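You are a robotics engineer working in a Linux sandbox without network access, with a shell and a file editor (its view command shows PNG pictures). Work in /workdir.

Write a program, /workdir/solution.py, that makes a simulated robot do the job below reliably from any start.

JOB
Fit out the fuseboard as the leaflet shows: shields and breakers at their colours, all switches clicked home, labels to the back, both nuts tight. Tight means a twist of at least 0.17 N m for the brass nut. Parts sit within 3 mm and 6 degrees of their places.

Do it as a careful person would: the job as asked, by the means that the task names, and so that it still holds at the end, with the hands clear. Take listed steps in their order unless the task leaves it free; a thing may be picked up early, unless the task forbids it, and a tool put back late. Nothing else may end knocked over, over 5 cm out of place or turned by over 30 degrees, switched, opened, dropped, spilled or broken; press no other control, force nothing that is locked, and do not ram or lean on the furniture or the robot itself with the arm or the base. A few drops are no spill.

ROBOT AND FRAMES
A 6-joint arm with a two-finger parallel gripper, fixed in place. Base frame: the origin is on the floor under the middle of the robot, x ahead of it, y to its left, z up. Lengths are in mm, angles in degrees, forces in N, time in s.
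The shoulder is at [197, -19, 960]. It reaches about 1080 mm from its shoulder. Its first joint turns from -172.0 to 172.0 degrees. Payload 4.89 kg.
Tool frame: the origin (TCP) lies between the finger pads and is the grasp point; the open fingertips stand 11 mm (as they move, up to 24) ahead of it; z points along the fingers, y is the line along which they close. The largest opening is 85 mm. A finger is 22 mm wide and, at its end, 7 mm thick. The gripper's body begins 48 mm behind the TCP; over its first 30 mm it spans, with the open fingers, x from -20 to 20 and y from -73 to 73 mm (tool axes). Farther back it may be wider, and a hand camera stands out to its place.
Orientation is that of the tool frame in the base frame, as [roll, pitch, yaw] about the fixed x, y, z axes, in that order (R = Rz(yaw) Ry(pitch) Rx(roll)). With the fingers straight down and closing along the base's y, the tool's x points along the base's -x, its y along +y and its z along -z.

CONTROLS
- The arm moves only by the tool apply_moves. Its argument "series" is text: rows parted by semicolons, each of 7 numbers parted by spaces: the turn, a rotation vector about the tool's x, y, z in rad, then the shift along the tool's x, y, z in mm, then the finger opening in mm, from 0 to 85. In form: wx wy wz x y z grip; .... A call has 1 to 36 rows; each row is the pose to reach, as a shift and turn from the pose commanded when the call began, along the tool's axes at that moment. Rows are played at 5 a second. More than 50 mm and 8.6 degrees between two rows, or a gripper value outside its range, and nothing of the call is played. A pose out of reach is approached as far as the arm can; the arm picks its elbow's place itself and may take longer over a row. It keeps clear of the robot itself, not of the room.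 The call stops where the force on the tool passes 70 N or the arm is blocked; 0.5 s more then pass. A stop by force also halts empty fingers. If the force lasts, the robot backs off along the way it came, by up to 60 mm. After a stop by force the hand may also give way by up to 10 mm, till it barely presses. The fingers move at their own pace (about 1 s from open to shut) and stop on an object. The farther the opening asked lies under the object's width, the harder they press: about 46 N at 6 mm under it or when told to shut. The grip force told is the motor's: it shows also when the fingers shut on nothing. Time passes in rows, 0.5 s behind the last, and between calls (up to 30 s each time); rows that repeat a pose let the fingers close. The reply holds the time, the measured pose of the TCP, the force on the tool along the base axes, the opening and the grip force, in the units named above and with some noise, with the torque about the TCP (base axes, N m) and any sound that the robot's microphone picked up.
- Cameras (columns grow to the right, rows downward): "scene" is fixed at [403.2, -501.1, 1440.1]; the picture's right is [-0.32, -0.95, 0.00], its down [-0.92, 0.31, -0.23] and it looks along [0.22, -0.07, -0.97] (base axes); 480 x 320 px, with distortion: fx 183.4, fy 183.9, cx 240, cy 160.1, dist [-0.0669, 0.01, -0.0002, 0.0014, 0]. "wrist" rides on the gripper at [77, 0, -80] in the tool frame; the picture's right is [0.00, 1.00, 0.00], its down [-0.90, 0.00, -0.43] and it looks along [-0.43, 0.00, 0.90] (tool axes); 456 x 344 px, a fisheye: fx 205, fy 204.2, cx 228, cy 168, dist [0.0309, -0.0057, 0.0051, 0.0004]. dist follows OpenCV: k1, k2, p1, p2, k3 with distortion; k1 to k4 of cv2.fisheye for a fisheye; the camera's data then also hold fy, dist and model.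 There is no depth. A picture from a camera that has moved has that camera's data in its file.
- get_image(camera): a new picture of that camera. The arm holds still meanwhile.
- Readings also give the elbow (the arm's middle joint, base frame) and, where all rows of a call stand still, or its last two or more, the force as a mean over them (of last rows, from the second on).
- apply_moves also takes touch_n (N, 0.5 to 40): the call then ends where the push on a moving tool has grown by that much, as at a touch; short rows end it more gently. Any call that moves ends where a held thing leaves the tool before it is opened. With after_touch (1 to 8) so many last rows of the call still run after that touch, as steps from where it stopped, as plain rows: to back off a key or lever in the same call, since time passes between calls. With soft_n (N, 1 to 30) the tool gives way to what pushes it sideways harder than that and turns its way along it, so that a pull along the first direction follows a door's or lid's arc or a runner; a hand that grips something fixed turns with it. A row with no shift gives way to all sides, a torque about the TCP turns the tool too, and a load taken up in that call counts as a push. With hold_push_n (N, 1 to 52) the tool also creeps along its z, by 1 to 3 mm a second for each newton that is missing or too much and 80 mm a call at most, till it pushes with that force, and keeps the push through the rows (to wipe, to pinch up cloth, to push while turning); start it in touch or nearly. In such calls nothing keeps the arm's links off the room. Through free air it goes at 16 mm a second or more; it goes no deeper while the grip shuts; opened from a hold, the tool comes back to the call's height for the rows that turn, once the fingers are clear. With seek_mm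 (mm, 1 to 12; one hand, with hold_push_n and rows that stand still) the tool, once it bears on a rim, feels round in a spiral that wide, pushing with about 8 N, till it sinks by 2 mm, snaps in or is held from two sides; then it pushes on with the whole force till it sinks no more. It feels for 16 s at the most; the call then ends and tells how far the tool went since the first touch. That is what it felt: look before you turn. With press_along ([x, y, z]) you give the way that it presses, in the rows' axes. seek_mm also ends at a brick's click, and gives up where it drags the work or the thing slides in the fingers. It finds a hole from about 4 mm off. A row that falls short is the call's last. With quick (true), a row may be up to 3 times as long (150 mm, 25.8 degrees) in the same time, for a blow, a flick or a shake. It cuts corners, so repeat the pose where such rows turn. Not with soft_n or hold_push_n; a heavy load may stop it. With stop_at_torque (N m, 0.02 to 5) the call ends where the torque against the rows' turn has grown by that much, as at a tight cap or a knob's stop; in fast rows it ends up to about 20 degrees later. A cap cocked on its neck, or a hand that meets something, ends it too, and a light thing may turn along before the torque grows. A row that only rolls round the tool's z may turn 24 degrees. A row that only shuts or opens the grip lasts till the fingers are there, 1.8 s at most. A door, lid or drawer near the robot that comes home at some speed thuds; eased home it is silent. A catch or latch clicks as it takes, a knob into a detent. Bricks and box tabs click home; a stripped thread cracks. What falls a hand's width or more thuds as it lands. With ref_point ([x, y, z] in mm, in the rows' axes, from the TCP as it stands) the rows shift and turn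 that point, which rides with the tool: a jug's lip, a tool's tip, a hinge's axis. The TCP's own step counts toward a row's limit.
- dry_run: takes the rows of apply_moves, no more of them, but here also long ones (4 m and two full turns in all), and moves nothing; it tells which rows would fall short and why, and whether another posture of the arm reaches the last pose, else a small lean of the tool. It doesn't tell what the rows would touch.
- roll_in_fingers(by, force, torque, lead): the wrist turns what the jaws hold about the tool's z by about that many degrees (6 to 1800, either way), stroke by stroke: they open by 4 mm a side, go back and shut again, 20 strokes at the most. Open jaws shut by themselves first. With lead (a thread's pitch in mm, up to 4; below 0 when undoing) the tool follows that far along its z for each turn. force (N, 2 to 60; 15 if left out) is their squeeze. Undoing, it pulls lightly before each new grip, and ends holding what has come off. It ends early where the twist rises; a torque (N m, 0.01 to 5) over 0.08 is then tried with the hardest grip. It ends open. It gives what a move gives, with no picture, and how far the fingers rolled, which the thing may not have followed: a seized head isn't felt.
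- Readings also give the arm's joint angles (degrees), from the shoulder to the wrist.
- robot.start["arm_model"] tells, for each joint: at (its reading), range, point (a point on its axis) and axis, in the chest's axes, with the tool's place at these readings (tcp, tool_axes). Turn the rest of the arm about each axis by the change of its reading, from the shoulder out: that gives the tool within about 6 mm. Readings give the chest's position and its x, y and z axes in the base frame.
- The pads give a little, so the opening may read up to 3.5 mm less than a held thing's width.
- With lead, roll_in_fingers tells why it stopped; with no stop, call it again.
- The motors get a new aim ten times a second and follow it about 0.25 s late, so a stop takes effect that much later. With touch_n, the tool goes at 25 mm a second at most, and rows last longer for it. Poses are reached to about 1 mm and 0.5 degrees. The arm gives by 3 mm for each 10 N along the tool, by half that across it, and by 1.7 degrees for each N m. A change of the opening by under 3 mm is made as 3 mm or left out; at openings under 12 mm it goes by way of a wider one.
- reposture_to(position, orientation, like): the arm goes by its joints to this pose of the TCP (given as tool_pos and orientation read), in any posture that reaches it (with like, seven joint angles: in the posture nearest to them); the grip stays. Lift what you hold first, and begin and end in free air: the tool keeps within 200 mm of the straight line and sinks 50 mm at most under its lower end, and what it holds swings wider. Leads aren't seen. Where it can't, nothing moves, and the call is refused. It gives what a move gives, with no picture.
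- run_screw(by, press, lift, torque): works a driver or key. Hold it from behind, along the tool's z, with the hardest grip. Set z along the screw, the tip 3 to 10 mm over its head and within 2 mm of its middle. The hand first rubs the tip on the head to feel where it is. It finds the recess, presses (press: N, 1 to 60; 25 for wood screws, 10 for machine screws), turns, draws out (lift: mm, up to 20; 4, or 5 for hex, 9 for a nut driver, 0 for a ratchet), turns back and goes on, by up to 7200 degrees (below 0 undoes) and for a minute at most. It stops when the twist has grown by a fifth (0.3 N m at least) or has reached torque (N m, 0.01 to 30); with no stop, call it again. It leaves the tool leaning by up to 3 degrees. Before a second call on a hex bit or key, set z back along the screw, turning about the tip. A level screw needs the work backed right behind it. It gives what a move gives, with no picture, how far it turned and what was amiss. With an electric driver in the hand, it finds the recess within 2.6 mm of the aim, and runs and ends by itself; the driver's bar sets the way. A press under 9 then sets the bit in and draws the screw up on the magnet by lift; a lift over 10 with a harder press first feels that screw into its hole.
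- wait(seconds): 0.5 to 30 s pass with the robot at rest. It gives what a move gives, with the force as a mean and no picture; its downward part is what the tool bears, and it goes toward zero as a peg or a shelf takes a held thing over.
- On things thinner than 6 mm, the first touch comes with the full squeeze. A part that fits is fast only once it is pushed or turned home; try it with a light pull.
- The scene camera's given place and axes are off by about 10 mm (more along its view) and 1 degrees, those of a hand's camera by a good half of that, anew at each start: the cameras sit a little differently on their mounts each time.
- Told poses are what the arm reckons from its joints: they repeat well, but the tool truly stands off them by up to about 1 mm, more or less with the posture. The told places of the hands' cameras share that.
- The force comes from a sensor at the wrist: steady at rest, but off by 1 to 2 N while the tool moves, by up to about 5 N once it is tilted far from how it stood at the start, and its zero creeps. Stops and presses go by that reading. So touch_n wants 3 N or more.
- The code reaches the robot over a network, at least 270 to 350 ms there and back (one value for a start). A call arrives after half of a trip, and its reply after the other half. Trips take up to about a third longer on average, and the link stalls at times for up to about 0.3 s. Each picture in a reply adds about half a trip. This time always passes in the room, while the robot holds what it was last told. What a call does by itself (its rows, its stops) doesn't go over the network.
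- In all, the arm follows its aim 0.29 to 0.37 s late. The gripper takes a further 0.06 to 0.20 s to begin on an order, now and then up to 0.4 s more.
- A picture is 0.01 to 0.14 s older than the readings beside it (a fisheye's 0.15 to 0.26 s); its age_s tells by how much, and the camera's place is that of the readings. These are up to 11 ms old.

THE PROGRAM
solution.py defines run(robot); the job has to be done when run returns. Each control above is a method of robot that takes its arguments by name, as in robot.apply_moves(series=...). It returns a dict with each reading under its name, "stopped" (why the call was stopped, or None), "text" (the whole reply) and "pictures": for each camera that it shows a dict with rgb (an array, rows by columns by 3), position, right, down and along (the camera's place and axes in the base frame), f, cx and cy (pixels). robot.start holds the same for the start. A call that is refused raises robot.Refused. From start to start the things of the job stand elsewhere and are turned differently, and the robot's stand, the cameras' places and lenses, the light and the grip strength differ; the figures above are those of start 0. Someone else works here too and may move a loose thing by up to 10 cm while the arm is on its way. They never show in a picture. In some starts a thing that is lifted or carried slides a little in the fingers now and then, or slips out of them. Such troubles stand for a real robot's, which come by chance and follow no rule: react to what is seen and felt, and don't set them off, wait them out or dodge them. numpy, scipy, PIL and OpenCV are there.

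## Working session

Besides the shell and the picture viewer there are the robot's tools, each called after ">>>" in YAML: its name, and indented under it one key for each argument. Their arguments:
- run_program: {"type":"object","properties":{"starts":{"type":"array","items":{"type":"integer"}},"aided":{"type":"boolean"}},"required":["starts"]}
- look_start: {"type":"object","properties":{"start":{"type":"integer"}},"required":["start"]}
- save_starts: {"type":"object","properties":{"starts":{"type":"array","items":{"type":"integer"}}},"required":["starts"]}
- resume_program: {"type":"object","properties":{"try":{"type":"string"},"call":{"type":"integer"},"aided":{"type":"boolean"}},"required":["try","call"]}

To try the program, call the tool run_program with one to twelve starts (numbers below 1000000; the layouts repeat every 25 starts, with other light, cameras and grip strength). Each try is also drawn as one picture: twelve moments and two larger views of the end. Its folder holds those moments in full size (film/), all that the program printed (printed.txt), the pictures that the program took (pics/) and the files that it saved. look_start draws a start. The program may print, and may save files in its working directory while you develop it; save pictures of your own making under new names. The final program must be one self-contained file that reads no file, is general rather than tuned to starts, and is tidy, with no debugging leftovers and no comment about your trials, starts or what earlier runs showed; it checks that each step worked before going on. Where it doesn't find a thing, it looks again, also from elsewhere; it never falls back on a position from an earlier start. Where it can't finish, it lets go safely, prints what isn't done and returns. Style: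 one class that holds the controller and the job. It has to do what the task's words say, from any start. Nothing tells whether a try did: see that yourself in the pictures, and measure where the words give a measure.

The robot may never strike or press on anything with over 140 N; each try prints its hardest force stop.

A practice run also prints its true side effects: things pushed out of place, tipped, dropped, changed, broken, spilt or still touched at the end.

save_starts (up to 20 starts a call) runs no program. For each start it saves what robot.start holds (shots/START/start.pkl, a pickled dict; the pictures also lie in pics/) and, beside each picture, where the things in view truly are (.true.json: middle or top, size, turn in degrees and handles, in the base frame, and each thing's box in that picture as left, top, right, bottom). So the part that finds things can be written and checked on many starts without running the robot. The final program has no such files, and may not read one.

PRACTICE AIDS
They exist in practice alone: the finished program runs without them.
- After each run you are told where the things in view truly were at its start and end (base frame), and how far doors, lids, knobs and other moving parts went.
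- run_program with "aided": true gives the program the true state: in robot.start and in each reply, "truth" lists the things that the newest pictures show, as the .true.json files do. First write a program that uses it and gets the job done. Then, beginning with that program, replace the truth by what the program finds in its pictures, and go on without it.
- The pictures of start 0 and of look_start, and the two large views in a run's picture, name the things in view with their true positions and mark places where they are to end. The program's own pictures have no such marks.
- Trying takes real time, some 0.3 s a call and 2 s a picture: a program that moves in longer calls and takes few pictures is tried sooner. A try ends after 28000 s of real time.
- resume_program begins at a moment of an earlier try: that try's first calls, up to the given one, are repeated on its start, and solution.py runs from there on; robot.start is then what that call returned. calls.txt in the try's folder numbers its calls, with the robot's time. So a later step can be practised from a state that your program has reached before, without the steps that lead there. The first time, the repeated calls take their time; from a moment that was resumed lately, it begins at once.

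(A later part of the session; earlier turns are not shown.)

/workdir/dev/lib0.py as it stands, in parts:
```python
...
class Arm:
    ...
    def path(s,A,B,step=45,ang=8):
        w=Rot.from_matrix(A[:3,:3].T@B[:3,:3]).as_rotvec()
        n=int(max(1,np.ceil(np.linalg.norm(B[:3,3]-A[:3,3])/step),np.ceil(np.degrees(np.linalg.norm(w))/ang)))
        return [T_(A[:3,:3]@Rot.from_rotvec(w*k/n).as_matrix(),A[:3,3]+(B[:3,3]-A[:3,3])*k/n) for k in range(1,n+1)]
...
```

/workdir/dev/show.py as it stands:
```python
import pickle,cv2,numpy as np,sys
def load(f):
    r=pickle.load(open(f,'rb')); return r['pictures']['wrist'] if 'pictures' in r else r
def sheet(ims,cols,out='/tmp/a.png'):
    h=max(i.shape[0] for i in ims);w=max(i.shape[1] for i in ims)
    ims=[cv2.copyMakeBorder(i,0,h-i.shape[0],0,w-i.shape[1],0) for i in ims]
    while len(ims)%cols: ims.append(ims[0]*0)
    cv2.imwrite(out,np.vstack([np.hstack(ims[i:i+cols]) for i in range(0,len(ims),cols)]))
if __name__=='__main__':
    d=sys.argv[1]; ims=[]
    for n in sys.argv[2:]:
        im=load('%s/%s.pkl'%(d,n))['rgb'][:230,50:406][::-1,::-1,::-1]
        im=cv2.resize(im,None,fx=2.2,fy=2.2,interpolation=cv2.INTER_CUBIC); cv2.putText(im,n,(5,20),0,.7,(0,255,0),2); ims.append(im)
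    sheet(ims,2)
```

>>> run_program:
  starts: [12,13,14,15,16,17,18,19,20,21,22,23]
  aided: true

```text
start 12: the program ran to its end; ended at 52 s after 34 calls; force stops 0; side effects: none; picture: runs/012_start12/film.png
truly, at the start (base frame, mm): green shield middle [726.0, -235.0, 756.0], turned 114.0 degrees; red shield middle [596.0, -338.0, 758.0], turned -135.0 degrees; yellow shield middle [540.0, -202.0, 758.0], turned 138.0 degrees; blue shield middle [601.0, -139.0, 758.0], turned -31.0 degrees; orange shield middle [639.0, -295.0, 758.0], turned -135.0 degrees; white shield middle [578.0, -273.0, 758.0], turned -38.0 degrees; cover frame middle [376.0, -435.0, 757.0], turned -135.0 degrees; green-labelled breaker middle [270.0, -734.0, 787.0], turned -135.0 degrees; red-labelled breaker middle [180.0, -569.0, 763.0], turned -31.0 degrees; yellow-labelled breaker middle [228.0, -777.0, 787.0], turned -135.0 degrees; blue-labelled breaker middle [103.0, -621.0, 763.0], turned -114.0 degrees; orange-labelled breaker middle [247.0, -665.0, 784.0], turned -42.0 degrees; white-labelled breaker middle [313.0, -692.0, 787.0], turned -135.0 degrees; main switch block middle [810.0, -340.0, 770.0], turned 29.0 degrees; brass nut middle [629.0, -397.0, 761.0], turned 131.0 degrees; brass nut middle [718.0, -391.0, 761.0], turned 80.0 degrees
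truly, at the end (base frame, mm): cover frame middle [376.0, -435.0, 757.0], turned -135.0 degrees; green-labelled breaker middle [270.0, -734.0, 787.0], turned -135.0 degrees; red-labelled breaker middle [180.0, -569.0, 763.0], turned -31.0 degrees; yellow-labelled breaker middle [228.0, -777.0, 787.0], turned -135.0 degrees; blue-labelled breaker middle [103.0, -621.0, 763.0], turned -114.0 degrees; orange-labelled breaker middle [247.0, -665.0, 784.0], turned -42.0 degrees; white-labelled breaker middle [313.0, -692.0, 787.0], turned -135.0 degrees; main switch block middle [810.0, -340.0, 770.0], turned 29.0 degrees; brass nut middle [718.0, -391.0, 761.0], turned 80.0 degrees; spare fuseboard middle [481.0, -541.0, 787.0], turned -135.0 degrees; grey work board middle [439.0, -499.0, 758.0], turned -135.0 degrees; leaflet middle [652.0, -712.0, 874.0], turned -134.0 degrees; orange t-shirt middle [635.0, -1003.0, 772.0], its own corners (two of the hem, then the upper outer ends) [[575.0, -951.0, 741.0], [632.0, -995.0, 741.0], [600.0, -1108.0, 741.0], [650.0, -910.0, 741.0]], the middle of its top edge [678.0, -1078.0, 745.0], 21% lying open
[] 63

start 13: the program ran to its end; ended at 52 s after 34 calls; force stops 0; side effects: none; picture: runs/012_start13/film.png
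truly, at the start (base frame, mm): green shield middle [611.0, -324.0, 758.0], turned -135.0 degrees; red shield middle [526.0, -408.0, 758.0], turned -135.0 degrees; yellow shield middle [501.0, -299.0, 758.0], turned -135.0 degrees; blue shield middle [578.0, -257.0, 758.0], turned -22.0 degrees; orange shield middle [568.0, -366.0, 758.0], turned -135.0 degrees; white shield middle [459.0, -341.0, 758.0], turned -135.0 degrees; cover frame middle [305.0, -506.0, 757.0], turned -135.0 degrees; green-labelled breaker middle [200.0, -805.0, 787.0], turned -135.0 degrees; red-labelled breaker middle [143.0, -617.0, 765.0], turned 162.0 degrees; yellow-labelled breaker middle [157.0, -847.0, 787.0], turned -135.0 degrees; blue-labelled breaker middle [72.0, -763.0, 787.0], turned -135.0 degrees; orange-labelled breaker middle [54.0, -674.0, 763.0], turned -46.0 degrees; white-labelled breaker middle [242.0, -763.0, 787.0], turned -135.0 degrees; main switch block middle [656.0, -471.0, 770.0], turned -77.0 degrees; brass nut middle [564.0, -461.0, 761.0], turned -112.0 degrees; brass nut middle [609.0, -507.0, 761.0], turned -109.0 degrees
truly, at the end (base frame, mm): green shield middle [611.0, -324.0, 758.0], turned -135.0 degrees; red shield middle [526.0, -408.0, 758.0], turned -135.0 degrees; yellow shield middle [501.0, -299.0, 758.0], turned -135.0 degrees; blue shield middle [578.0, -257.0, 758.0], turned -22.0 degrees; orange shield middle [568.0, -366.0, 758.0], turned -135.0 degrees; white shield middle [459.0, -341.0, 758.0], turned -135.0 degrees; cover frame middle [305.0, -506.0, 757.0], turned -135.0 degrees; green-labelled breaker middle [200.0, -805.0, 787.0], turned -135.0 degrees; red-labelled breaker middle [143.0, -617.0, 765.0], turned 162.0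 degrees; yellow-labelled breaker middle [157.0, -847.0, 787.0], turned -135.0 degrees; blue-labelled breaker middle [72.0, -763.0, 787.0], turned -135.0 degrees; orange-labelled breaker middle [54.0, -674.0, 763.0], turned -46.0 degrees; white-labelled breaker middle [242.0, -763.0, 787.0], turned -135.0 degrees; main switch block middle [656.0, -471.0, 770.0], turned -77.0 degrees; brass nut middle [564.0, -461.0, 761.0], turned -112.0 degrees; brass nut middle [609.0, -507.0, 761.0], turned -109.0 degrees
[] 66

start 14: the program ran to its end; ended at 53 s after 34 calls; force stops 0; side effects: none; picture: runs/012_start14/film.png
truly, at the start (base frame, mm): green shield middle [573.0, -220.0, 754.0], turned 77.0 degrees; red shield middle [455.0, -338.0, 758.0], turned -135.0 degrees; yellow shield middle [418.0, -187.0, 758.0], turned -134.0 degrees; blue shield middle [513.0, -160.0, 755.0], turned 146.0 degrees; orange shield middle [497.0, -295.0, 758.0], turned -135.0 degrees; white shield middle [406.0, -284.0, 758.0], turned 151.0 degrees; cover frame middle [228.0, -426.0, 757.0], turned -127.0 degrees; green-labelled breaker middle [129.0, -734.0, 787.0], turned -135.0 degrees; red-labelled breaker middle [35.0, -563.0, 763.0], turned -90.0 degrees; yellow-labelled breaker middle [87.0, -777.0, 787.0], turned -135.0 degrees; blue-labelled breaker middle [-37.0, -646.0, 763.0], turned -51.0 degrees; orange-labelled breaker middle [74.0, -709.0, 763.0], turned -52.0 degrees; white-labelled breaker middle [171.0, -692.0, 787.0], turned -135.0 degrees; main switch block middle [584.0, -350.0, 791.0], turned 103.0 degrees; brass nut middle [547.0, -400.0, 761.0], turned 36.0 degrees; brass nut middle [617.0, -416.0, 761.0], turned 2.0 degrees
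truly, at the end (base frame, mm): green shield middle [573.0, -220.0, 754.0], turned 77.0 degrees; red shield middle [455.0, -338.0, 758.0], turned -135.0 degrees; yellow shield middle [418.0, -187.0, 758.0], turned -134.0 degrees; blue shield middle [513.0, -160.0, 755.0], turned 146.0 degrees; orange shield middle [497.0, -295.0, 758.0], turned -135.0 degrees; white shield middle [406.0, -284.0, 758.0], turned 151.0 degrees; cover frame middle [228.0, -426.0, 757.0], turned -127.0 degrees; green-labelled breaker middle [129.0, -734.0, 787.0], turned -135.0 degrees; red-labelled breaker middle [35.0, -563.0, 763.0], turned -90.0 degrees; yellow-labelled breaker middle [87.0, -777.0, 787.0], turned -135.0 degrees; blue-labelled breaker middle [-37.0, -646.0, 763.0], turned -51.0 degrees; orange-labelled breaker middle [74.0, -709.0, 763.0], turned -52.0 degrees; white-labelled breaker middle [171.0, -692.0, 787.0], turned -135.0 degrees; main switch block middle [584.0, -350.0, 791.0], turned 103.0 degrees; brass nut middle [547.0, -400.0, 761.0], turned 36.0 degrees; brass nut middle [617.0, -416.0, 761.0], turned 2.0 degrees
[] 63

start 15: the program ran to its end; ended at 54 s after 34 calls; force stops 0; side effects: none; picture: runs/012_start15/film.png
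truly, at the start (base frame, mm): green shield middle [656.0, -325.0, 758.0], turned -50.0 degrees; red shield middle [526.0, -408.0, 758.0], turned -135.0 degrees; yellow shield middle [499.0, -263.0, 758.0], turned -157.0 degrees; blue shield middle [563.0, -215.0, 755.0], turned 25.0 degrees; orange shield middle [587.0, -362.0, 758.0], turned 94.0 degrees; white shield middle [444.0, -291.0, 758.0], turned 66.0 degrees; cover frame middle [305.0, -506.0, 757.0], turned -135.0 degrees; green-labelled breaker middle [200.0, -805.0, 787.0], turned -135.0 degrees; red-labelled breaker middle [167.0, -691.0, 787.0], turned -138.0 degrees; yellow-labelled breaker middle [157.0, -847.0, 787.0], turned -135.0 degrees; blue-labelled breaker middle [72.0, -763.0, 787.0], turned -135.0 degrees; orange-labelled breaker middle [76.0, -637.0, 763.0], turned -41.0 degrees; white-labelled breaker middle [242.0, -763.0, 787.0], turned -135.0 degrees; main switch block middle [733.0, -378.0, 767.0], turned 45.0 degrees; brass nut middle [596.0, -451.0, 761.0], turned -135.0 degrees; brass nut middle [658.0, -467.0, 761.0], turned -39.0 degrees
truly, at the end (base frame, mm): green shield middle [656.0, -325.0, 758.0], turned -50.0 degrees; red shield middle [526.0, -408.0, 758.0], turned -135.0 degrees; yellow shield middle [499.0, -263.0, 758.0], turned -157.0 degrees; blue shield middle [563.0, -215.0, 755.0], turned 25.0 degrees; orange shield middle [587.0, -362.0, 758.0], turned 94.0 degrees; white shield middle [444.0, -291.0, 758.0], turned 66.0 degrees; cover frame middle [305.0, -506.0, 757.0], turned -135.0 degrees; green-labelled breaker middle [200.0, -805.0, 787.0], turned -135.0 degrees; red-labelled breaker middle [167.0, -691.0, 787.0], turned -138.0 degrees; yellow-labelled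 breaker middle [157.0, -847.0, 787.0], turned -135.0 degrees; blue-labelled breaker middle [72.0, -763.0, 787.0], turned -135.0 degrees; white-labelled breaker middle [242.0, -763.0, 787.0], turned -135.0 degrees; main switch block middle [733.0, -378.0, 767.0], turned 45.0 degrees; brass nut middle [596.0, -451.0, 761.0], turned -135.0 degrees; brass nut middle [658.0, -467.0, 761.0], turned -39.0 degrees; spare fuseboard middle [410.0, -611.0, 787.0], turned -135.0 degrees
[] 68

start 16: the program ran to its end; ended at 54 s after 34 calls; force stops 0; side effects: none; picture: runs/012_start16/film.png
truly, at the start (base frame, mm): green shield middle [717.0, -233.0, 757.0], turned 93.0 degrees; red shield middle [597.0, -338.0, 758.0], turned -135.0 degrees; yellow shield middle [572.0, -228.0, 758.0], turned -135.0 degrees; blue shield middle [640.0, -156.0, 757.0], turned 118.0 degrees; orange shield middle [646.0, -308.0, 758.0], turned -124.0 degrees; white shield middle [518.0, -274.0, 758.0], turned 50.0 degrees; cover frame middle [392.0, -430.0, 757.0], turned 50.0 degrees; green-labelled breaker middle [271.0, -734.0, 787.0], turned -135.0 degrees; red-labelled breaker middle [228.0, -607.0, 787.0], turned -135.0 degrees; yellow-labelled breaker middle [228.0, -777.0, 787.0], turned -135.0 degrees; blue-labelled breaker middle [176.0, -739.0, 763.0], turned -75.0 degrees; orange-labelled breaker middle [112.0, -595.0, 763.0], turned 123.0 degrees; white-labelled breaker middle [313.0, -692.0, 787.0], turned -135.0 degrees; main switch block middle [827.0, -332.0, 767.0], turned 45.0 degrees; brass nut middle [663.0, -409.0, 761.0], turned 104.0 degrees; brass nut middle [686.0, -472.0, 761.0], turned 14.0 degrees
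truly, at the end (base frame, mm): green shield middle [717.0, -233.0, 757.0], turned 93.0 degrees; red shield middle [597.0, -338.0, 758.0], turned -135.0 degrees; yellow shield middle [572.0, -228.0, 758.0], turned -135.0 degrees; blue shield middle [640.0, -156.0, 757.0], turned 118.0 degrees; orange shield middle [646.0, -308.0, 758.0], turned -124.0 degrees; white shield middle [518.0, -274.0, 758.0], turned 50.0 degrees; cover frame middle [392.0, -430.0, 757.0], turned 50.0 degrees; green-labelled breaker middle [271.0, -734.0, 787.0], turned -135.0 degrees; red-labelled breaker middle [228.0, -607.0, 787.0], turned -135.0 degrees; yellow-labelled breaker middle [228.0, -777.0, 787.0], turned -135.0 degrees; blue-labelled breaker middle [176.0, -739.0, 763.0], turned -75.0 degrees; orange-labelled breaker middle [112.0, -595.0, 763.0], turned 123.0 degrees; white-labelled breaker middle [313.0, -692.0, 787.0], turned -135.0 degrees; main switch block middle [827.0, -332.0, 767.0], turned 45.0 degrees; brass nut middle [663.0, -409.0, 761.0], turned 104.0 degrees; brass nut middle [686.0, -472.0, 761.0], turned 14.0 degrees
[] 65

start 17: the program ran to its end; ended at 56 s after 34 calls; force stops 0; side effects: none; picture: runs/012_start17/film.png
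truly, at the start (base frame, mm): green shield middle [729.0, -235.0, 755.0], turned 82.0 degrees; red shield middle [597.0, -338.0, 758.0], turned -135.0 degrees; yellow shield middle [572.0, -228.0, 758.0], turned -135.0 degrees; blue shield middle [590.0, -136.0, 758.0], turned 108.0 degrees; orange shield middle [683.0, -286.0, 758.0], turned -155.0 degrees; white shield middle [529.0, -270.0, 758.0], turned -135.0 degrees; cover frame middle [376.0, -435.0, 757.0], turned -135.0 degrees; green-labelled breaker middle [271.0, -734.0, 787.0], turned -135.0 degrees; red-labelled breaker middle [266.0, -555.0, 775.0], turned 49.0 degrees; yellow-labelled breaker middle [228.0, -777.0, 787.0], turned -135.0 degrees; blue-labelled breaker middle [187.0, -730.0, 763.0], turned -43.0 degrees; orange-labelled breaker middle [138.0, -615.0, 763.0], turned -60.0 degrees; white-labelled breaker middle [313.0, -692.0, 787.0], turned -135.0 degrees; main switch block middle [774.0, -397.0, 771.0], turned -45.0 degrees; brass nut middle [672.0, -344.0, 761.0], turned 132.0 degrees; brass nut middle [680.0, -492.0, 761.0], turned -37.0 degrees
truly, at the end (base frame, mm): green shield middle [729.0, -235.0, 755.0], turned 82.0 degrees; red shield middle [597.0, -338.0, 758.0], turned -135.0 degrees; yellow shield middle [572.0, -228.0, 758.0], turned -135.0 degrees; blue shield middle [590.0, -136.0, 758.0], turned 108.0 degrees; orange shield middle [683.0, -286.0, 758.0], turned -155.0 degrees; white shield middle [529.0, -270.0, 758.0], turned -135.0 degrees; cover frame middle [376.0, -435.0, 757.0], turned -135.0 degrees; green-labelled breaker middle [271.0, -734.0, 787.0], turned -135.0 degrees; red-labelled breaker middle [266.0, -555.0, 775.0], turned 49.0 degrees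; yellow-labelled breaker middle [228.0, -777.0, 787.0], turned -135.0 degrees; blue-labelled breaker middle [187.0, -730.0, 763.0], turned -43.0 degrees; orange-labelled breaker middle [138.0, -615.0, 763.0], turned -60.0 degrees; white-labelled breaker middle [313.0, -692.0, 787.0], turned -135.0 degrees; main switch block middle [774.0, -397.0, 771.0], turned -45.0 degrees; brass nut middle [672.0, -344.0, 761.0], turned 132.0 degrees; brass nut middle [680.0, -492.0, 761.0], turned -37.0 degrees
[] 67

start 18: the program ran to its end; ended at 52 s after 34 calls; force stops 0; side effects: none; picture: runs/012_start18/film.png
truly, at the start (base frame, mm): green shield middle [694.0, -219.0, 758.0], turned 177.0 degrees; red shield middle [597.0, -338.0, 758.0], turned -135.0 degrees; yellow shield middle [555.0, -204.0, 758.0], turned 92.0 degrees; blue shield middle [602.0, -131.0, 758.0], turned 34.0 degrees; orange shield middle [626.0, -289.0, 758.0], turned -126.0 degrees; white shield middle [529.0, -270.0, 758.0], turned -135.0 degrees; cover frame middle [376.0, -435.0, 757.0], turned -135.0 degrees; green-labelled breaker middle [271.0, -734.0, 787.0], turned -135.0 degrees; red-labelled breaker middle [203.0, -551.0, 763.0], turned -50.0 degrees; yellow-labelled breaker middle [228.0, -777.0, 787.0], turned -135.0 degrees; blue-labelled breaker middle [100.0, -625.0, 763.0], turned 54.0 degrees; orange-labelled breaker middle [186.0, -649.0, 787.0], turned -135.0 degrees; white-labelled breaker middle [313.0, -692.0, 787.0], turned -135.0 degrees; main switch block middle [672.0, -308.0, 778.0], turned 142.0 degrees; brass nut middle [667.0, -380.0, 761.0], turned -135.0 degrees; brass nut middle [739.0, -402.0, 761.0], turned -176.0 degrees
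truly, at the end (base frame, mm): green shield middle [694.0, -219.0, 758.0], turned 177.0 degrees; red shield middle [597.0, -338.0, 758.0], turned -135.0 degrees; yellow shield middle [555.0, -204.0, 758.0], turned 92.0 degrees; blue shield middle [602.0, -131.0, 758.0], turned 34.0 degrees; orange shield middle [626.0, -289.0, 758.0], turned -126.0 degrees; white shield middle [529.0, -270.0, 758.0], turned -135.0 degrees; cover frame middle [376.0, -435.0, 757.0], turned -135.0 degrees; green-labelled breaker middle [271.0, -734.0, 787.0], turned -135.0 degrees; red-labelled breaker middle [203.0, -551.0, 763.0], turned -50.0 degrees; yellow-labelled breaker middle [228.0, -777.0, 787.0], turned -135.0 degrees; blue-labelled breaker middle [100.0, -625.0, 763.0], turned 54.0 degrees; orange-labelled breaker middle [186.0, -649.0, 787.0], turned -135.0 degrees; white-labelled breaker middle [313.0, -692.0, 787.0], turned -135.0 degrees; main switch block middle [672.0, -308.0, 778.0], turned 142.0 degrees; brass nut middle [667.0, -380.0, 761.0], turned -135.0 degrees; brass nut middle [739.0, -402.0, 761.0], turned -176.0 degrees
[] 64

start 19: the program ran to its end; ended at 52 s after 34 calls; force stops 0; side effects: none; picture: runs/012_start19/film.png
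truly, at the start (base frame, mm): green shield middle [595.0, -334.0, 758.0], turned -23.0 degrees; red shield middle [490.0, -444.0, 758.0], turned -135.0 degrees; yellow shield middle [466.0, -334.0, 758.0], turned -135.0 degrees; blue shield middle [538.0, -281.0, 758.0], turned -149.0 degrees; orange shield middle [554.0, -417.0, 758.0], turned -175.0 degrees; white shield middle [423.0, -377.0, 758.0], turned -135.0 degrees; cover frame middle [270.0, -541.0, 757.0], turned -135.0 degrees; green-labelled breaker middle [164.0, -840.0, 787.0], turned -135.0 degrees; red-labelled breaker middle [122.0, -713.0, 787.0], turned -135.0 degrees; yellow-labelled breaker middle [122.0, -883.0, 787.0], turned -135.0 degrees; blue-labelled breaker middle [37.0, -798.0, 787.0], turned -135.0 degrees; orange-labelled breaker middle [26.0, -690.0, 763.0], turned -37.0 degrees; white-labelled breaker middle [207.0, -798.0, 787.0], turned -135.0 degrees; main switch block middle [706.0, -456.0, 770.0], turned -14.0 degrees; brass nut middle [572.0, -540.0, 761.0], turned 131.0 degrees; brass nut middle [668.0, -511.0, 761.0], turned 15.0 degrees
truly, at the end (base frame, mm): green shield middle [595.0, -334.0, 758.0], turned -23.0 degrees; red shield middle [490.0, -444.0, 758.0], turned -135.0 degrees; yellow shield middle [466.0, -334.0, 758.0], turned -135.0 degrees; blue shield middle [538.0, -281.0, 758.0], turned -149.0 degrees; orange shield middle [554.0, -417.0, 758.0], turned -175.0 degrees; white shield middle [423.0, -377.0, 758.0], turned -135.0 degrees; cover frame middle [270.0, -541.0, 757.0], turned -135.0 degrees; green-labelled breaker middle [164.0, -840.0, 787.0], turned -135.0 degrees; red-labelled breaker middle [122.0, -713.0, 787.0], turned -135.0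 degrees; yellow-labelled breaker middle [122.0, -883.0, 787.0], turned -135.0 degrees; blue-labelled breaker middle [37.0, -798.0, 787.0], turned -135.0 degrees; white-labelled breaker middle [207.0, -798.0, 787.0], turned -135.0 degrees; main switch block middle [706.0, -456.0, 770.0], turned -14.0 degrees; brass nut middle [572.0, -540.0, 761.0], turned 131.0 degrees; brass nut middle [668.0, -511.0, 761.0], turned 15.0 degrees; spare fuseboard middle [375.0, -647.0, 787.0], turned -135.0 degrees
[] 64

start 20: the program ran to its end; ended at 50 s after 34 calls; force stops 0; side effects: none; picture: runs/012_start20/film.png
truly, at the start (base frame, mm): green shield middle [720.0, -236.0, 757.0], turned -57.0 degrees; red shield middle [597.0, -338.0, 758.0], turned -135.0 degrees; yellow shield middle [572.0, -228.0, 758.0], turned -135.0 degrees; blue shield middle [634.0, -134.0, 754.0], turned -21.0 degrees; orange shield middle [663.0, -302.0, 758.0], turned 67.0 degrees; white shield middle [529.0, -270.0, 758.0], turned -135.0 degrees; cover frame middle [376.0, -435.0, 757.0], turned -135.0 degrees; green-labelled breaker middle [271.0, -734.0, 787.0], turned -135.0 degrees; red-labelled breaker middle [265.0, -647.0, 786.0], turned 27.0 degrees; yellow-labelled breaker middle [228.0, -777.0, 787.0], turned -135.0 degrees; blue-labelled breaker middle [143.0, -692.0, 787.0], turned -135.0 degrees; orange-labelled breaker middle [186.0, -649.0, 787.0], turned -135.0 degrees; white-labelled breaker middle [313.0, -692.0, 787.0], turned -135.0 degrees; main switch block middle [794.0, -379.0, 770.0], turned -40.0 degrees; brass nut middle [667.0, -380.0, 761.0], turned -135.0 degrees; brass nut middle [710.0, -422.0, 761.0], turned -135.0 degrees
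truly, at the end (base frame, mm): green shield middle [720.0, -236.0, 757.0], turned -57.0 degrees; red shield middle [597.0, -338.0, 758.0], turned -135.0 degrees; yellow shield middle [572.0, -228.0, 758.0], turned -135.0 degrees; blue shield middle [634.0, -134.0, 754.0], turned -21.0 degrees; orange shield middle [663.0, -302.0, 758.0], turned 67.0 degrees; white shield middle [529.0, -270.0, 758.0], turned -135.0 degrees; cover frame middle [376.0, -435.0, 757.0], turned -135.0 degrees; green-labelled breaker middle [271.0, -734.0, 787.0], turned -135.0 degrees; red-labelled breaker middle [265.0, -647.0, 786.0], turned 27.0 degrees; yellow-labelled breaker middle [228.0, -777.0, 787.0], turned -135.0 degrees; blue-labelled breaker middle [143.0, -692.0, 787.0], turned -135.0 degrees; orange-labelled breaker middle [186.0, -649.0, 787.0], turned -135.0 degrees; white-labelled breaker middle [313.0, -692.0, 787.0], turned -135.0 degrees; main switch block middle [794.0, -379.0, 770.0], turned -40.0 degrees; brass nut middle [667.0, -380.0, 761.0], turned -135.0 degrees; brass nut middle [710.0, -422.0, 761.0], turned -135.0 degrees
[] 63

start 21: the program ran to its end; ended at 53 s after 34 calls; force stops 0; side effects: none; picture: runs/012_start21/film.png
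truly, at the start (base frame, mm): green shield middle [644.0, -219.0, 755.0], turned 3.0 degrees; red shield middle [526.0, -338.0, 758.0], turned -135.0 degrees; yellow shield middle [516.0, -231.0, 758.0], turned 174.0 degrees; blue shield middle [570.0, -170.0, 758.0], turned -22.0 degrees; orange shield middle [568.0, -295.0, 758.0], turned -135.0 degrees; white shield middle [459.0, -270.0, 758.0], turned -135.0 degrees; cover frame middle [283.0, -460.0, 757.0], turned -131.0 degrees; green-labelled breaker middle [200.0, -734.0, 787.0], turned -135.0 degrees; red-labelled breaker middle [157.0, -607.0, 787.0], turned -135.0 degrees; yellow-labelled breaker middle [157.0, -777.0, 787.0], turned -135.0 degrees; blue-labelled breaker middle [73.0, -692.0, 787.0], turned -135.0 degrees; orange-labelled breaker middle [81.0, -587.0, 763.0], turned 61.0 degrees; white-labelled breaker middle [242.0, -692.0, 787.0], turned -135.0 degrees; main switch block middle [727.0, -306.0, 768.0], turned 45.0 degrees; brass nut middle [581.0, -423.0, 761.0], turned 6.0 degrees; brass nut middle [669.0, -393.0, 761.0], turned 4.0 degrees
truly, at the end (base frame, mm): green shield middle [644.0, -219.0, 755.0], turned 3.0 degrees; red shield middle [526.0, -338.0, 758.0], turned -135.0 degrees; yellow shield middle [516.0, -231.0, 758.0], turned 174.0 degrees; blue shield middle [570.0, -170.0, 758.0], turned -22.0 degrees; orange shield middle [568.0, -295.0, 758.0], turned -135.0 degrees; white shield middle [459.0, -270.0, 758.0], turned -135.0 degrees; cover frame middle [283.0, -460.0, 757.0], turned -131.0 degrees; green-labelled breaker middle [200.0, -734.0, 787.0], turned -135.0 degrees; red-labelled breaker middle [157.0, -607.0, 787.0], turned -135.0 degrees; yellow-labelled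 breaker middle [157.0, -777.0, 787.0], turned -135.0 degrees; blue-labelled breaker middle [73.0, -692.0, 787.0], turned -135.0 degrees; orange-labelled breaker middle [81.0, -587.0, 763.0], turned 61.0 degrees; white-labelled breaker middle [242.0, -692.0, 787.0], turned -135.0 degrees; main switch block middle [727.0, -306.0, 768.0], turned 45.0 degrees; brass nut middle [581.0, -423.0, 761.0], turned 6.0 degrees; grey work board middle [368.0, -498.0, 758.0], turned -135.0 degrees
[] 64

start 22: the program ran to its end; ended at 50 s after 34 calls; force stops 0; side effects: none; picture: runs/012_start22/film.png
truly, at the start (base frame, mm): green shield middle [646.0, -217.0, 758.0], turned -135.0 degrees; red shield middle [543.0, -308.0, 758.0], turned -147.0 degrees; yellow shield middle [536.0, -193.0, 758.0], turned -135.0 degrees; blue shield middle [598.0, -164.0, 758.0], turned -57.0 degrees; orange shield middle [604.0, -260.0, 758.0], turned -135.0 degrees; white shield middle [494.0, -235.0, 758.0], turned -135.0 degrees; cover frame middle [341.0, -400.0, 757.0], turned -135.0 degrees; green-labelled breaker middle [237.0, -701.0, 787.0], turned -138.0 degrees; red-labelled breaker middle [110.0, -552.0, 763.0], turned 64.0 degrees; yellow-labelled breaker middle [193.0, -741.0, 787.0], turned -135.0 degrees; blue-labelled breaker middle [108.0, -657.0, 787.0], turned -135.0 degrees; orange-labelled breaker middle [193.0, -659.0, 773.0], turned 169.0 degrees; white-labelled breaker middle [278.0, -656.0, 787.0], turned -135.0 degrees; main switch block middle [694.0, -369.0, 770.0], turned -52.0 degrees; brass nut middle [600.0, -380.0, 761.0], turned 46.0 degrees; brass nut middle [617.0, -484.0, 761.0], turned 138.0 degrees
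truly, at the end (base frame, mm): green shield middle [646.0, -217.0, 758.0], turned -135.0 degrees; red shield middle [543.0, -308.0, 758.0], turned -147.0 degrees; yellow shield middle [536.0, -193.0, 758.0], turned -135.0 degrees; blue shield middle [598.0, -164.0, 758.0], turned -57.0 degrees; orange shield middle [604.0, -260.0, 758.0], turned -135.0 degrees; white shield middle [494.0, -235.0, 758.0], turned -135.0 degrees; cover frame middle [341.0, -400.0, 757.0], turned -135.0 degrees; green-labelled breaker middle [237.0, -701.0, 787.0], turned -138.0 degrees; red-labelled breaker middle [110.0, -552.0, 763.0], turned 64.0 degrees; yellow-labelled breaker middle [193.0, -741.0, 787.0], turned -135.0 degrees; blue-labelled breaker middle [108.0, -657.0, 787.0], turned -135.0 degrees; orange-labelled breaker middle [193.0, -659.0, 773.0], turned 169.0 degrees; white-labelled breaker middle [278.0, -656.0, 787.0], turned -135.0 degrees; main switch block middle [694.0, -369.0, 770.0], turned -52.0 degrees; brass nut middle [600.0, -380.0, 761.0], turned 46.0 degrees; brass nut middle [617.0, -484.0, 761.0], turned 138.0 degrees
[] 62

start 23: the program ran to its end; ended at 51 s after 34 calls; force stops 0; side effects: none; picture: runs/012_start23/film.png
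truly, at the start (base frame, mm): green shield middle [611.0, -323.0, 758.0], turned -135.0 degrees; red shield middle [526.0, -408.0, 758.0], turned -135.0 degrees; yellow shield middle [501.0, -299.0, 758.0], turned -135.0 degrees; blue shield middle [515.0, -206.0, 758.0], turned -21.0 degrees; orange shield middle [568.0, -366.0, 758.0], turned -135.0 degrees; white shield middle [451.0, -304.0, 758.0], turned -135.0 degrees; cover frame middle [305.0, -506.0, 757.0], turned -135.0 degrees; green-labelled breaker middle [200.0, -805.0, 787.0], turned -135.0 degrees; red-labelled breaker middle [149.0, -646.0, 787.0], turned -103.0 degrees; yellow-labelled breaker middle [149.0, -858.0, 787.0], turned -44.0 degrees; blue-labelled breaker middle [27.0, -726.0, 763.0], turned -83.0 degrees; orange-labelled breaker middle [72.0, -664.0, 763.0], turned -75.0 degrees; white-labelled breaker middle [242.0, -763.0, 787.0], turned -135.0 degrees; main switch block middle [689.0, -518.0, 766.0], turned -45.0 degrees; brass nut middle [584.0, -443.0, 761.0], turned -44.0 degrees; brass nut middle [613.0, -541.0, 761.0], turned -148.0 degrees
truly, at the end (base frame, mm): green shield middle [611.0, -323.0, 758.0], turned -135.0 degrees; red shield middle [526.0, -408.0, 758.0], turned -135.0 degrees; yellow shield middle [501.0, -299.0, 758.0], turned -135.0 degrees; blue shield middle [515.0, -206.0, 758.0], turned -21.0 degrees; orange shield middle [568.0, -366.0, 758.0], turned -135.0 degrees; white shield middle [451.0, -304.0, 758.0], turned -135.0 degrees; cover frame middle [305.0, -506.0, 757.0], turned -135.0 degrees; green-labelled breaker middle [200.0, -805.0, 787.0], turned -135.0 degrees; red-labelled breaker middle [149.0, -646.0, 787.0], turned -103.0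 degrees; yellow-labelled breaker middle [149.0, -858.0, 787.0], turned -44.0 degrees; blue-labelled breaker middle [27.0, -726.0, 763.0], turned -83.0 degrees; orange-labelled breaker middle [72.0, -664.0, 763.0], turned -75.0 degrees; white-labelled breaker middle [242.0, -763.0, 787.0], turned -135.0 degrees; main switch block middle [689.0, -518.0, 766.0], turned -45.0 degrees; brass nut middle [584.0, -443.0, 761.0], turned -44.0 degrees; brass nut middle [613.0, -541.0, 761.0], turned -148.0 degrees
[] 64
```

>>> run_program:
  starts: [24,3]
  aided: true

```text
start 24: the program ran to its end; ended at 52 s after 34 calls; force stops 0; side effects: none; picture: runs/013_start24/film.png
truly, at the start (base frame, mm): green shield middle [573.0, -159.0, 757.0], turned 125.0 degrees; red shield middle [490.0, -302.0, 758.0], turned -135.0 degrees; yellow shield middle [444.0, -154.0, 758.0], turned 80.0 degrees; blue shield middle [524.0, -105.0, 755.0], turned 11.0 degrees; orange shield middle [533.0, -260.0, 758.0], turned -135.0 degrees; white shield middle [423.0, -235.0, 758.0], turned -135.0 degrees; cover frame middle [270.0, -400.0, 757.0], turned -135.0 degrees; green-labelled breaker middle [165.0, -699.0, 787.0], turned -135.0 degrees; red-labelled breaker middle [122.0, -572.0, 787.0], turned -135.0 degrees; yellow-labelled breaker middle [122.0, -741.0, 787.0], turned -135.0 degrees; blue-labelled breaker middle [-2.0, -602.0, 763.0], turned -72.0 degrees; orange-labelled breaker middle [45.0, -537.0, 763.0], turned -175.0 degrees; white-labelled breaker middle [207.0, -657.0, 787.0], turned -135.0 degrees; main switch block middle [664.0, -247.0, 769.0], turned 45.0 degrees; brass nut middle [615.0, -342.0, 761.0], turned 124.0 degrees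; brass nut middle [607.0, -421.0, 761.0], turned 63.0 degrees
truly, at the end (base frame, mm): green shield middle [573.0, -159.0, 757.0], turned 125.0 degrees; red shield middle [490.0, -302.0, 758.0], turned -135.0 degrees; yellow shield middle [444.0, -154.0, 758.0], turned 80.0 degrees; blue shield middle [524.0, -105.0, 755.0], turned 11.0 degrees; orange shield middle [533.0, -260.0, 758.0], turned -135.0 degrees; white shield middle [423.0, -235.0, 758.0], turned -135.0 degrees; cover frame middle [270.0, -400.0, 757.0], turned -135.0 degrees; green-labelled breaker middle [165.0, -699.0, 787.0], turned -135.0 degrees; red-labelled breaker middle [122.0, -572.0, 787.0], turned -135.0 degrees; yellow-labelled breaker middle [122.0, -741.0, 787.0], turned -135.0 degrees; blue-labelled breaker middle [-2.0, -602.0, 763.0], turned -72.0 degrees; orange-labelled breaker middle [45.0, -537.0, 763.0], turned -175.0 degrees; white-labelled breaker middle [207.0, -657.0, 787.0], turned -135.0 degrees; main switch block middle [664.0, -247.0, 769.0], turned 45.0 degrees; brass nut middle [615.0, -342.0, 761.0], turned 124.0 degrees; brass nut middle [607.0, -421.0, 761.0], turned 63.0 degrees
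[] 63

start 3: the program ran to its end; ended at 54 s after 34 calls; force stops 0; side effects: none; picture: runs/013_start3/film.png
truly, at the start (base frame, mm): green shield middle [666.0, -295.0, 758.0], turned 166.0 degrees; red shield middle [561.0, -373.0, 758.0], turned -135.0 degrees; yellow shield middle [558.0, -279.0, 758.0], turned 104.0 degrees; blue shield middle [545.0, -194.0, 758.0], turned 34.0 degrees; orange shield middle [604.0, -330.0, 758.0], turned -135.0 degrees; white shield middle [487.0, -248.0, 758.0], turned 123.0 degrees; cover frame middle [341.0, -471.0, 757.0], turned -135.0 degrees; green-labelled breaker middle [235.0, -770.0, 787.0], turned -135.0 degrees; red-labelled breaker middle [216.0, -651.0, 787.0], turned -77.0 degrees; yellow-labelled breaker middle [180.0, -817.0, 787.0], turned 126.0 degrees; blue-labelled breaker middle [46.0, -698.0, 763.0], turned -82.0 degrees; orange-labelled breaker middle [95.0, -616.0, 763.0], turned 147.0 degrees; white-labelled breaker middle [278.0, -727.0, 787.0], turned -135.0 degrees; main switch block middle [754.0, -333.0, 768.0], turned 45.0 degrees; brass nut middle [632.0, -415.0, 761.0], turned -135.0 degrees; brass nut middle [692.0, -430.0, 761.0], turned -99.0 degrees
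truly, at the end (base frame, mm): green shield middle [666.0, -295.0, 758.0], turned 166.0 degrees; red shield middle [561.0, -373.0, 758.0], turned -135.0 degrees; yellow shield middle [558.0, -279.0, 758.0], turned 104.0 degrees; blue shield middle [545.0, -194.0, 758.0], turned 34.0 degrees; orange shield middle [604.0, -330.0, 758.0], turned -135.0 degrees; white shield middle [487.0, -248.0, 758.0], turned 123.0 degrees; cover frame middle [341.0, -471.0, 757.0], turned -135.0 degrees; green-labelled breaker middle [235.0, -770.0, 787.0], turned -135.0 degrees; red-labelled breaker middle [216.0, -651.0, 787.0], turned -77.0 degrees; yellow-labelled breaker middle [180.0, -817.0, 787.0], turned 126.0 degrees; blue-labelled breaker middle [46.0, -698.0, 763.0], turned -82.0 degrees; orange-labelled breaker middle [95.0, -616.0, 763.0], turned 147.0 degrees; white-labelled breaker middle [278.0, -727.0, 787.0], turned -135.0 degrees; main switch block middle [754.0, -333.0, 768.0], turned 45.0 degrees; brass nut middle [632.0, -415.0, 761.0], turned -135.0 degrees; brass nut middle [692.0, -430.0, 761.0], turned -99.0 degrees
[] 62
```

```bash
cd /workdir; mkdir -p data; for i in $(seq 0 24); do f=$(ls -d runs/01[123]_start$i | tail -1); cp $f/survey.pkl data/s$i.pkl; done; ls data | wc -l; cat > dev/sv2.py <<'E'
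import sys,pickle,cv2,numpy as np
sys.path.insert(0,'/workdir/dev')
from show import sheet
ims=[]
names=sys.argv[1].split(',')
for s in eval(sys.argv[2]):
  d=dict(pickle.load(open('/workdir/data/s%d.pkl'%s,'rb'))['views'])
  for n in names:
    p=d[n]
    if p is None: continue
    im=np.ascontiguousarray(p['rgb'][:240,40:416,::-1][::-1,::-1]); cv2.putText(im,'%d %s'%(s,n),(5,20),0,.6,(0,255,0),2); ims.append(im)
sheet(ims,5)
E
python dev/sv2.py sur5 'range(25)'; cp /tmp/a.png /tmp/b.png;  python dev/sv2.py sur0 'range(25)'
```

```text
25
```

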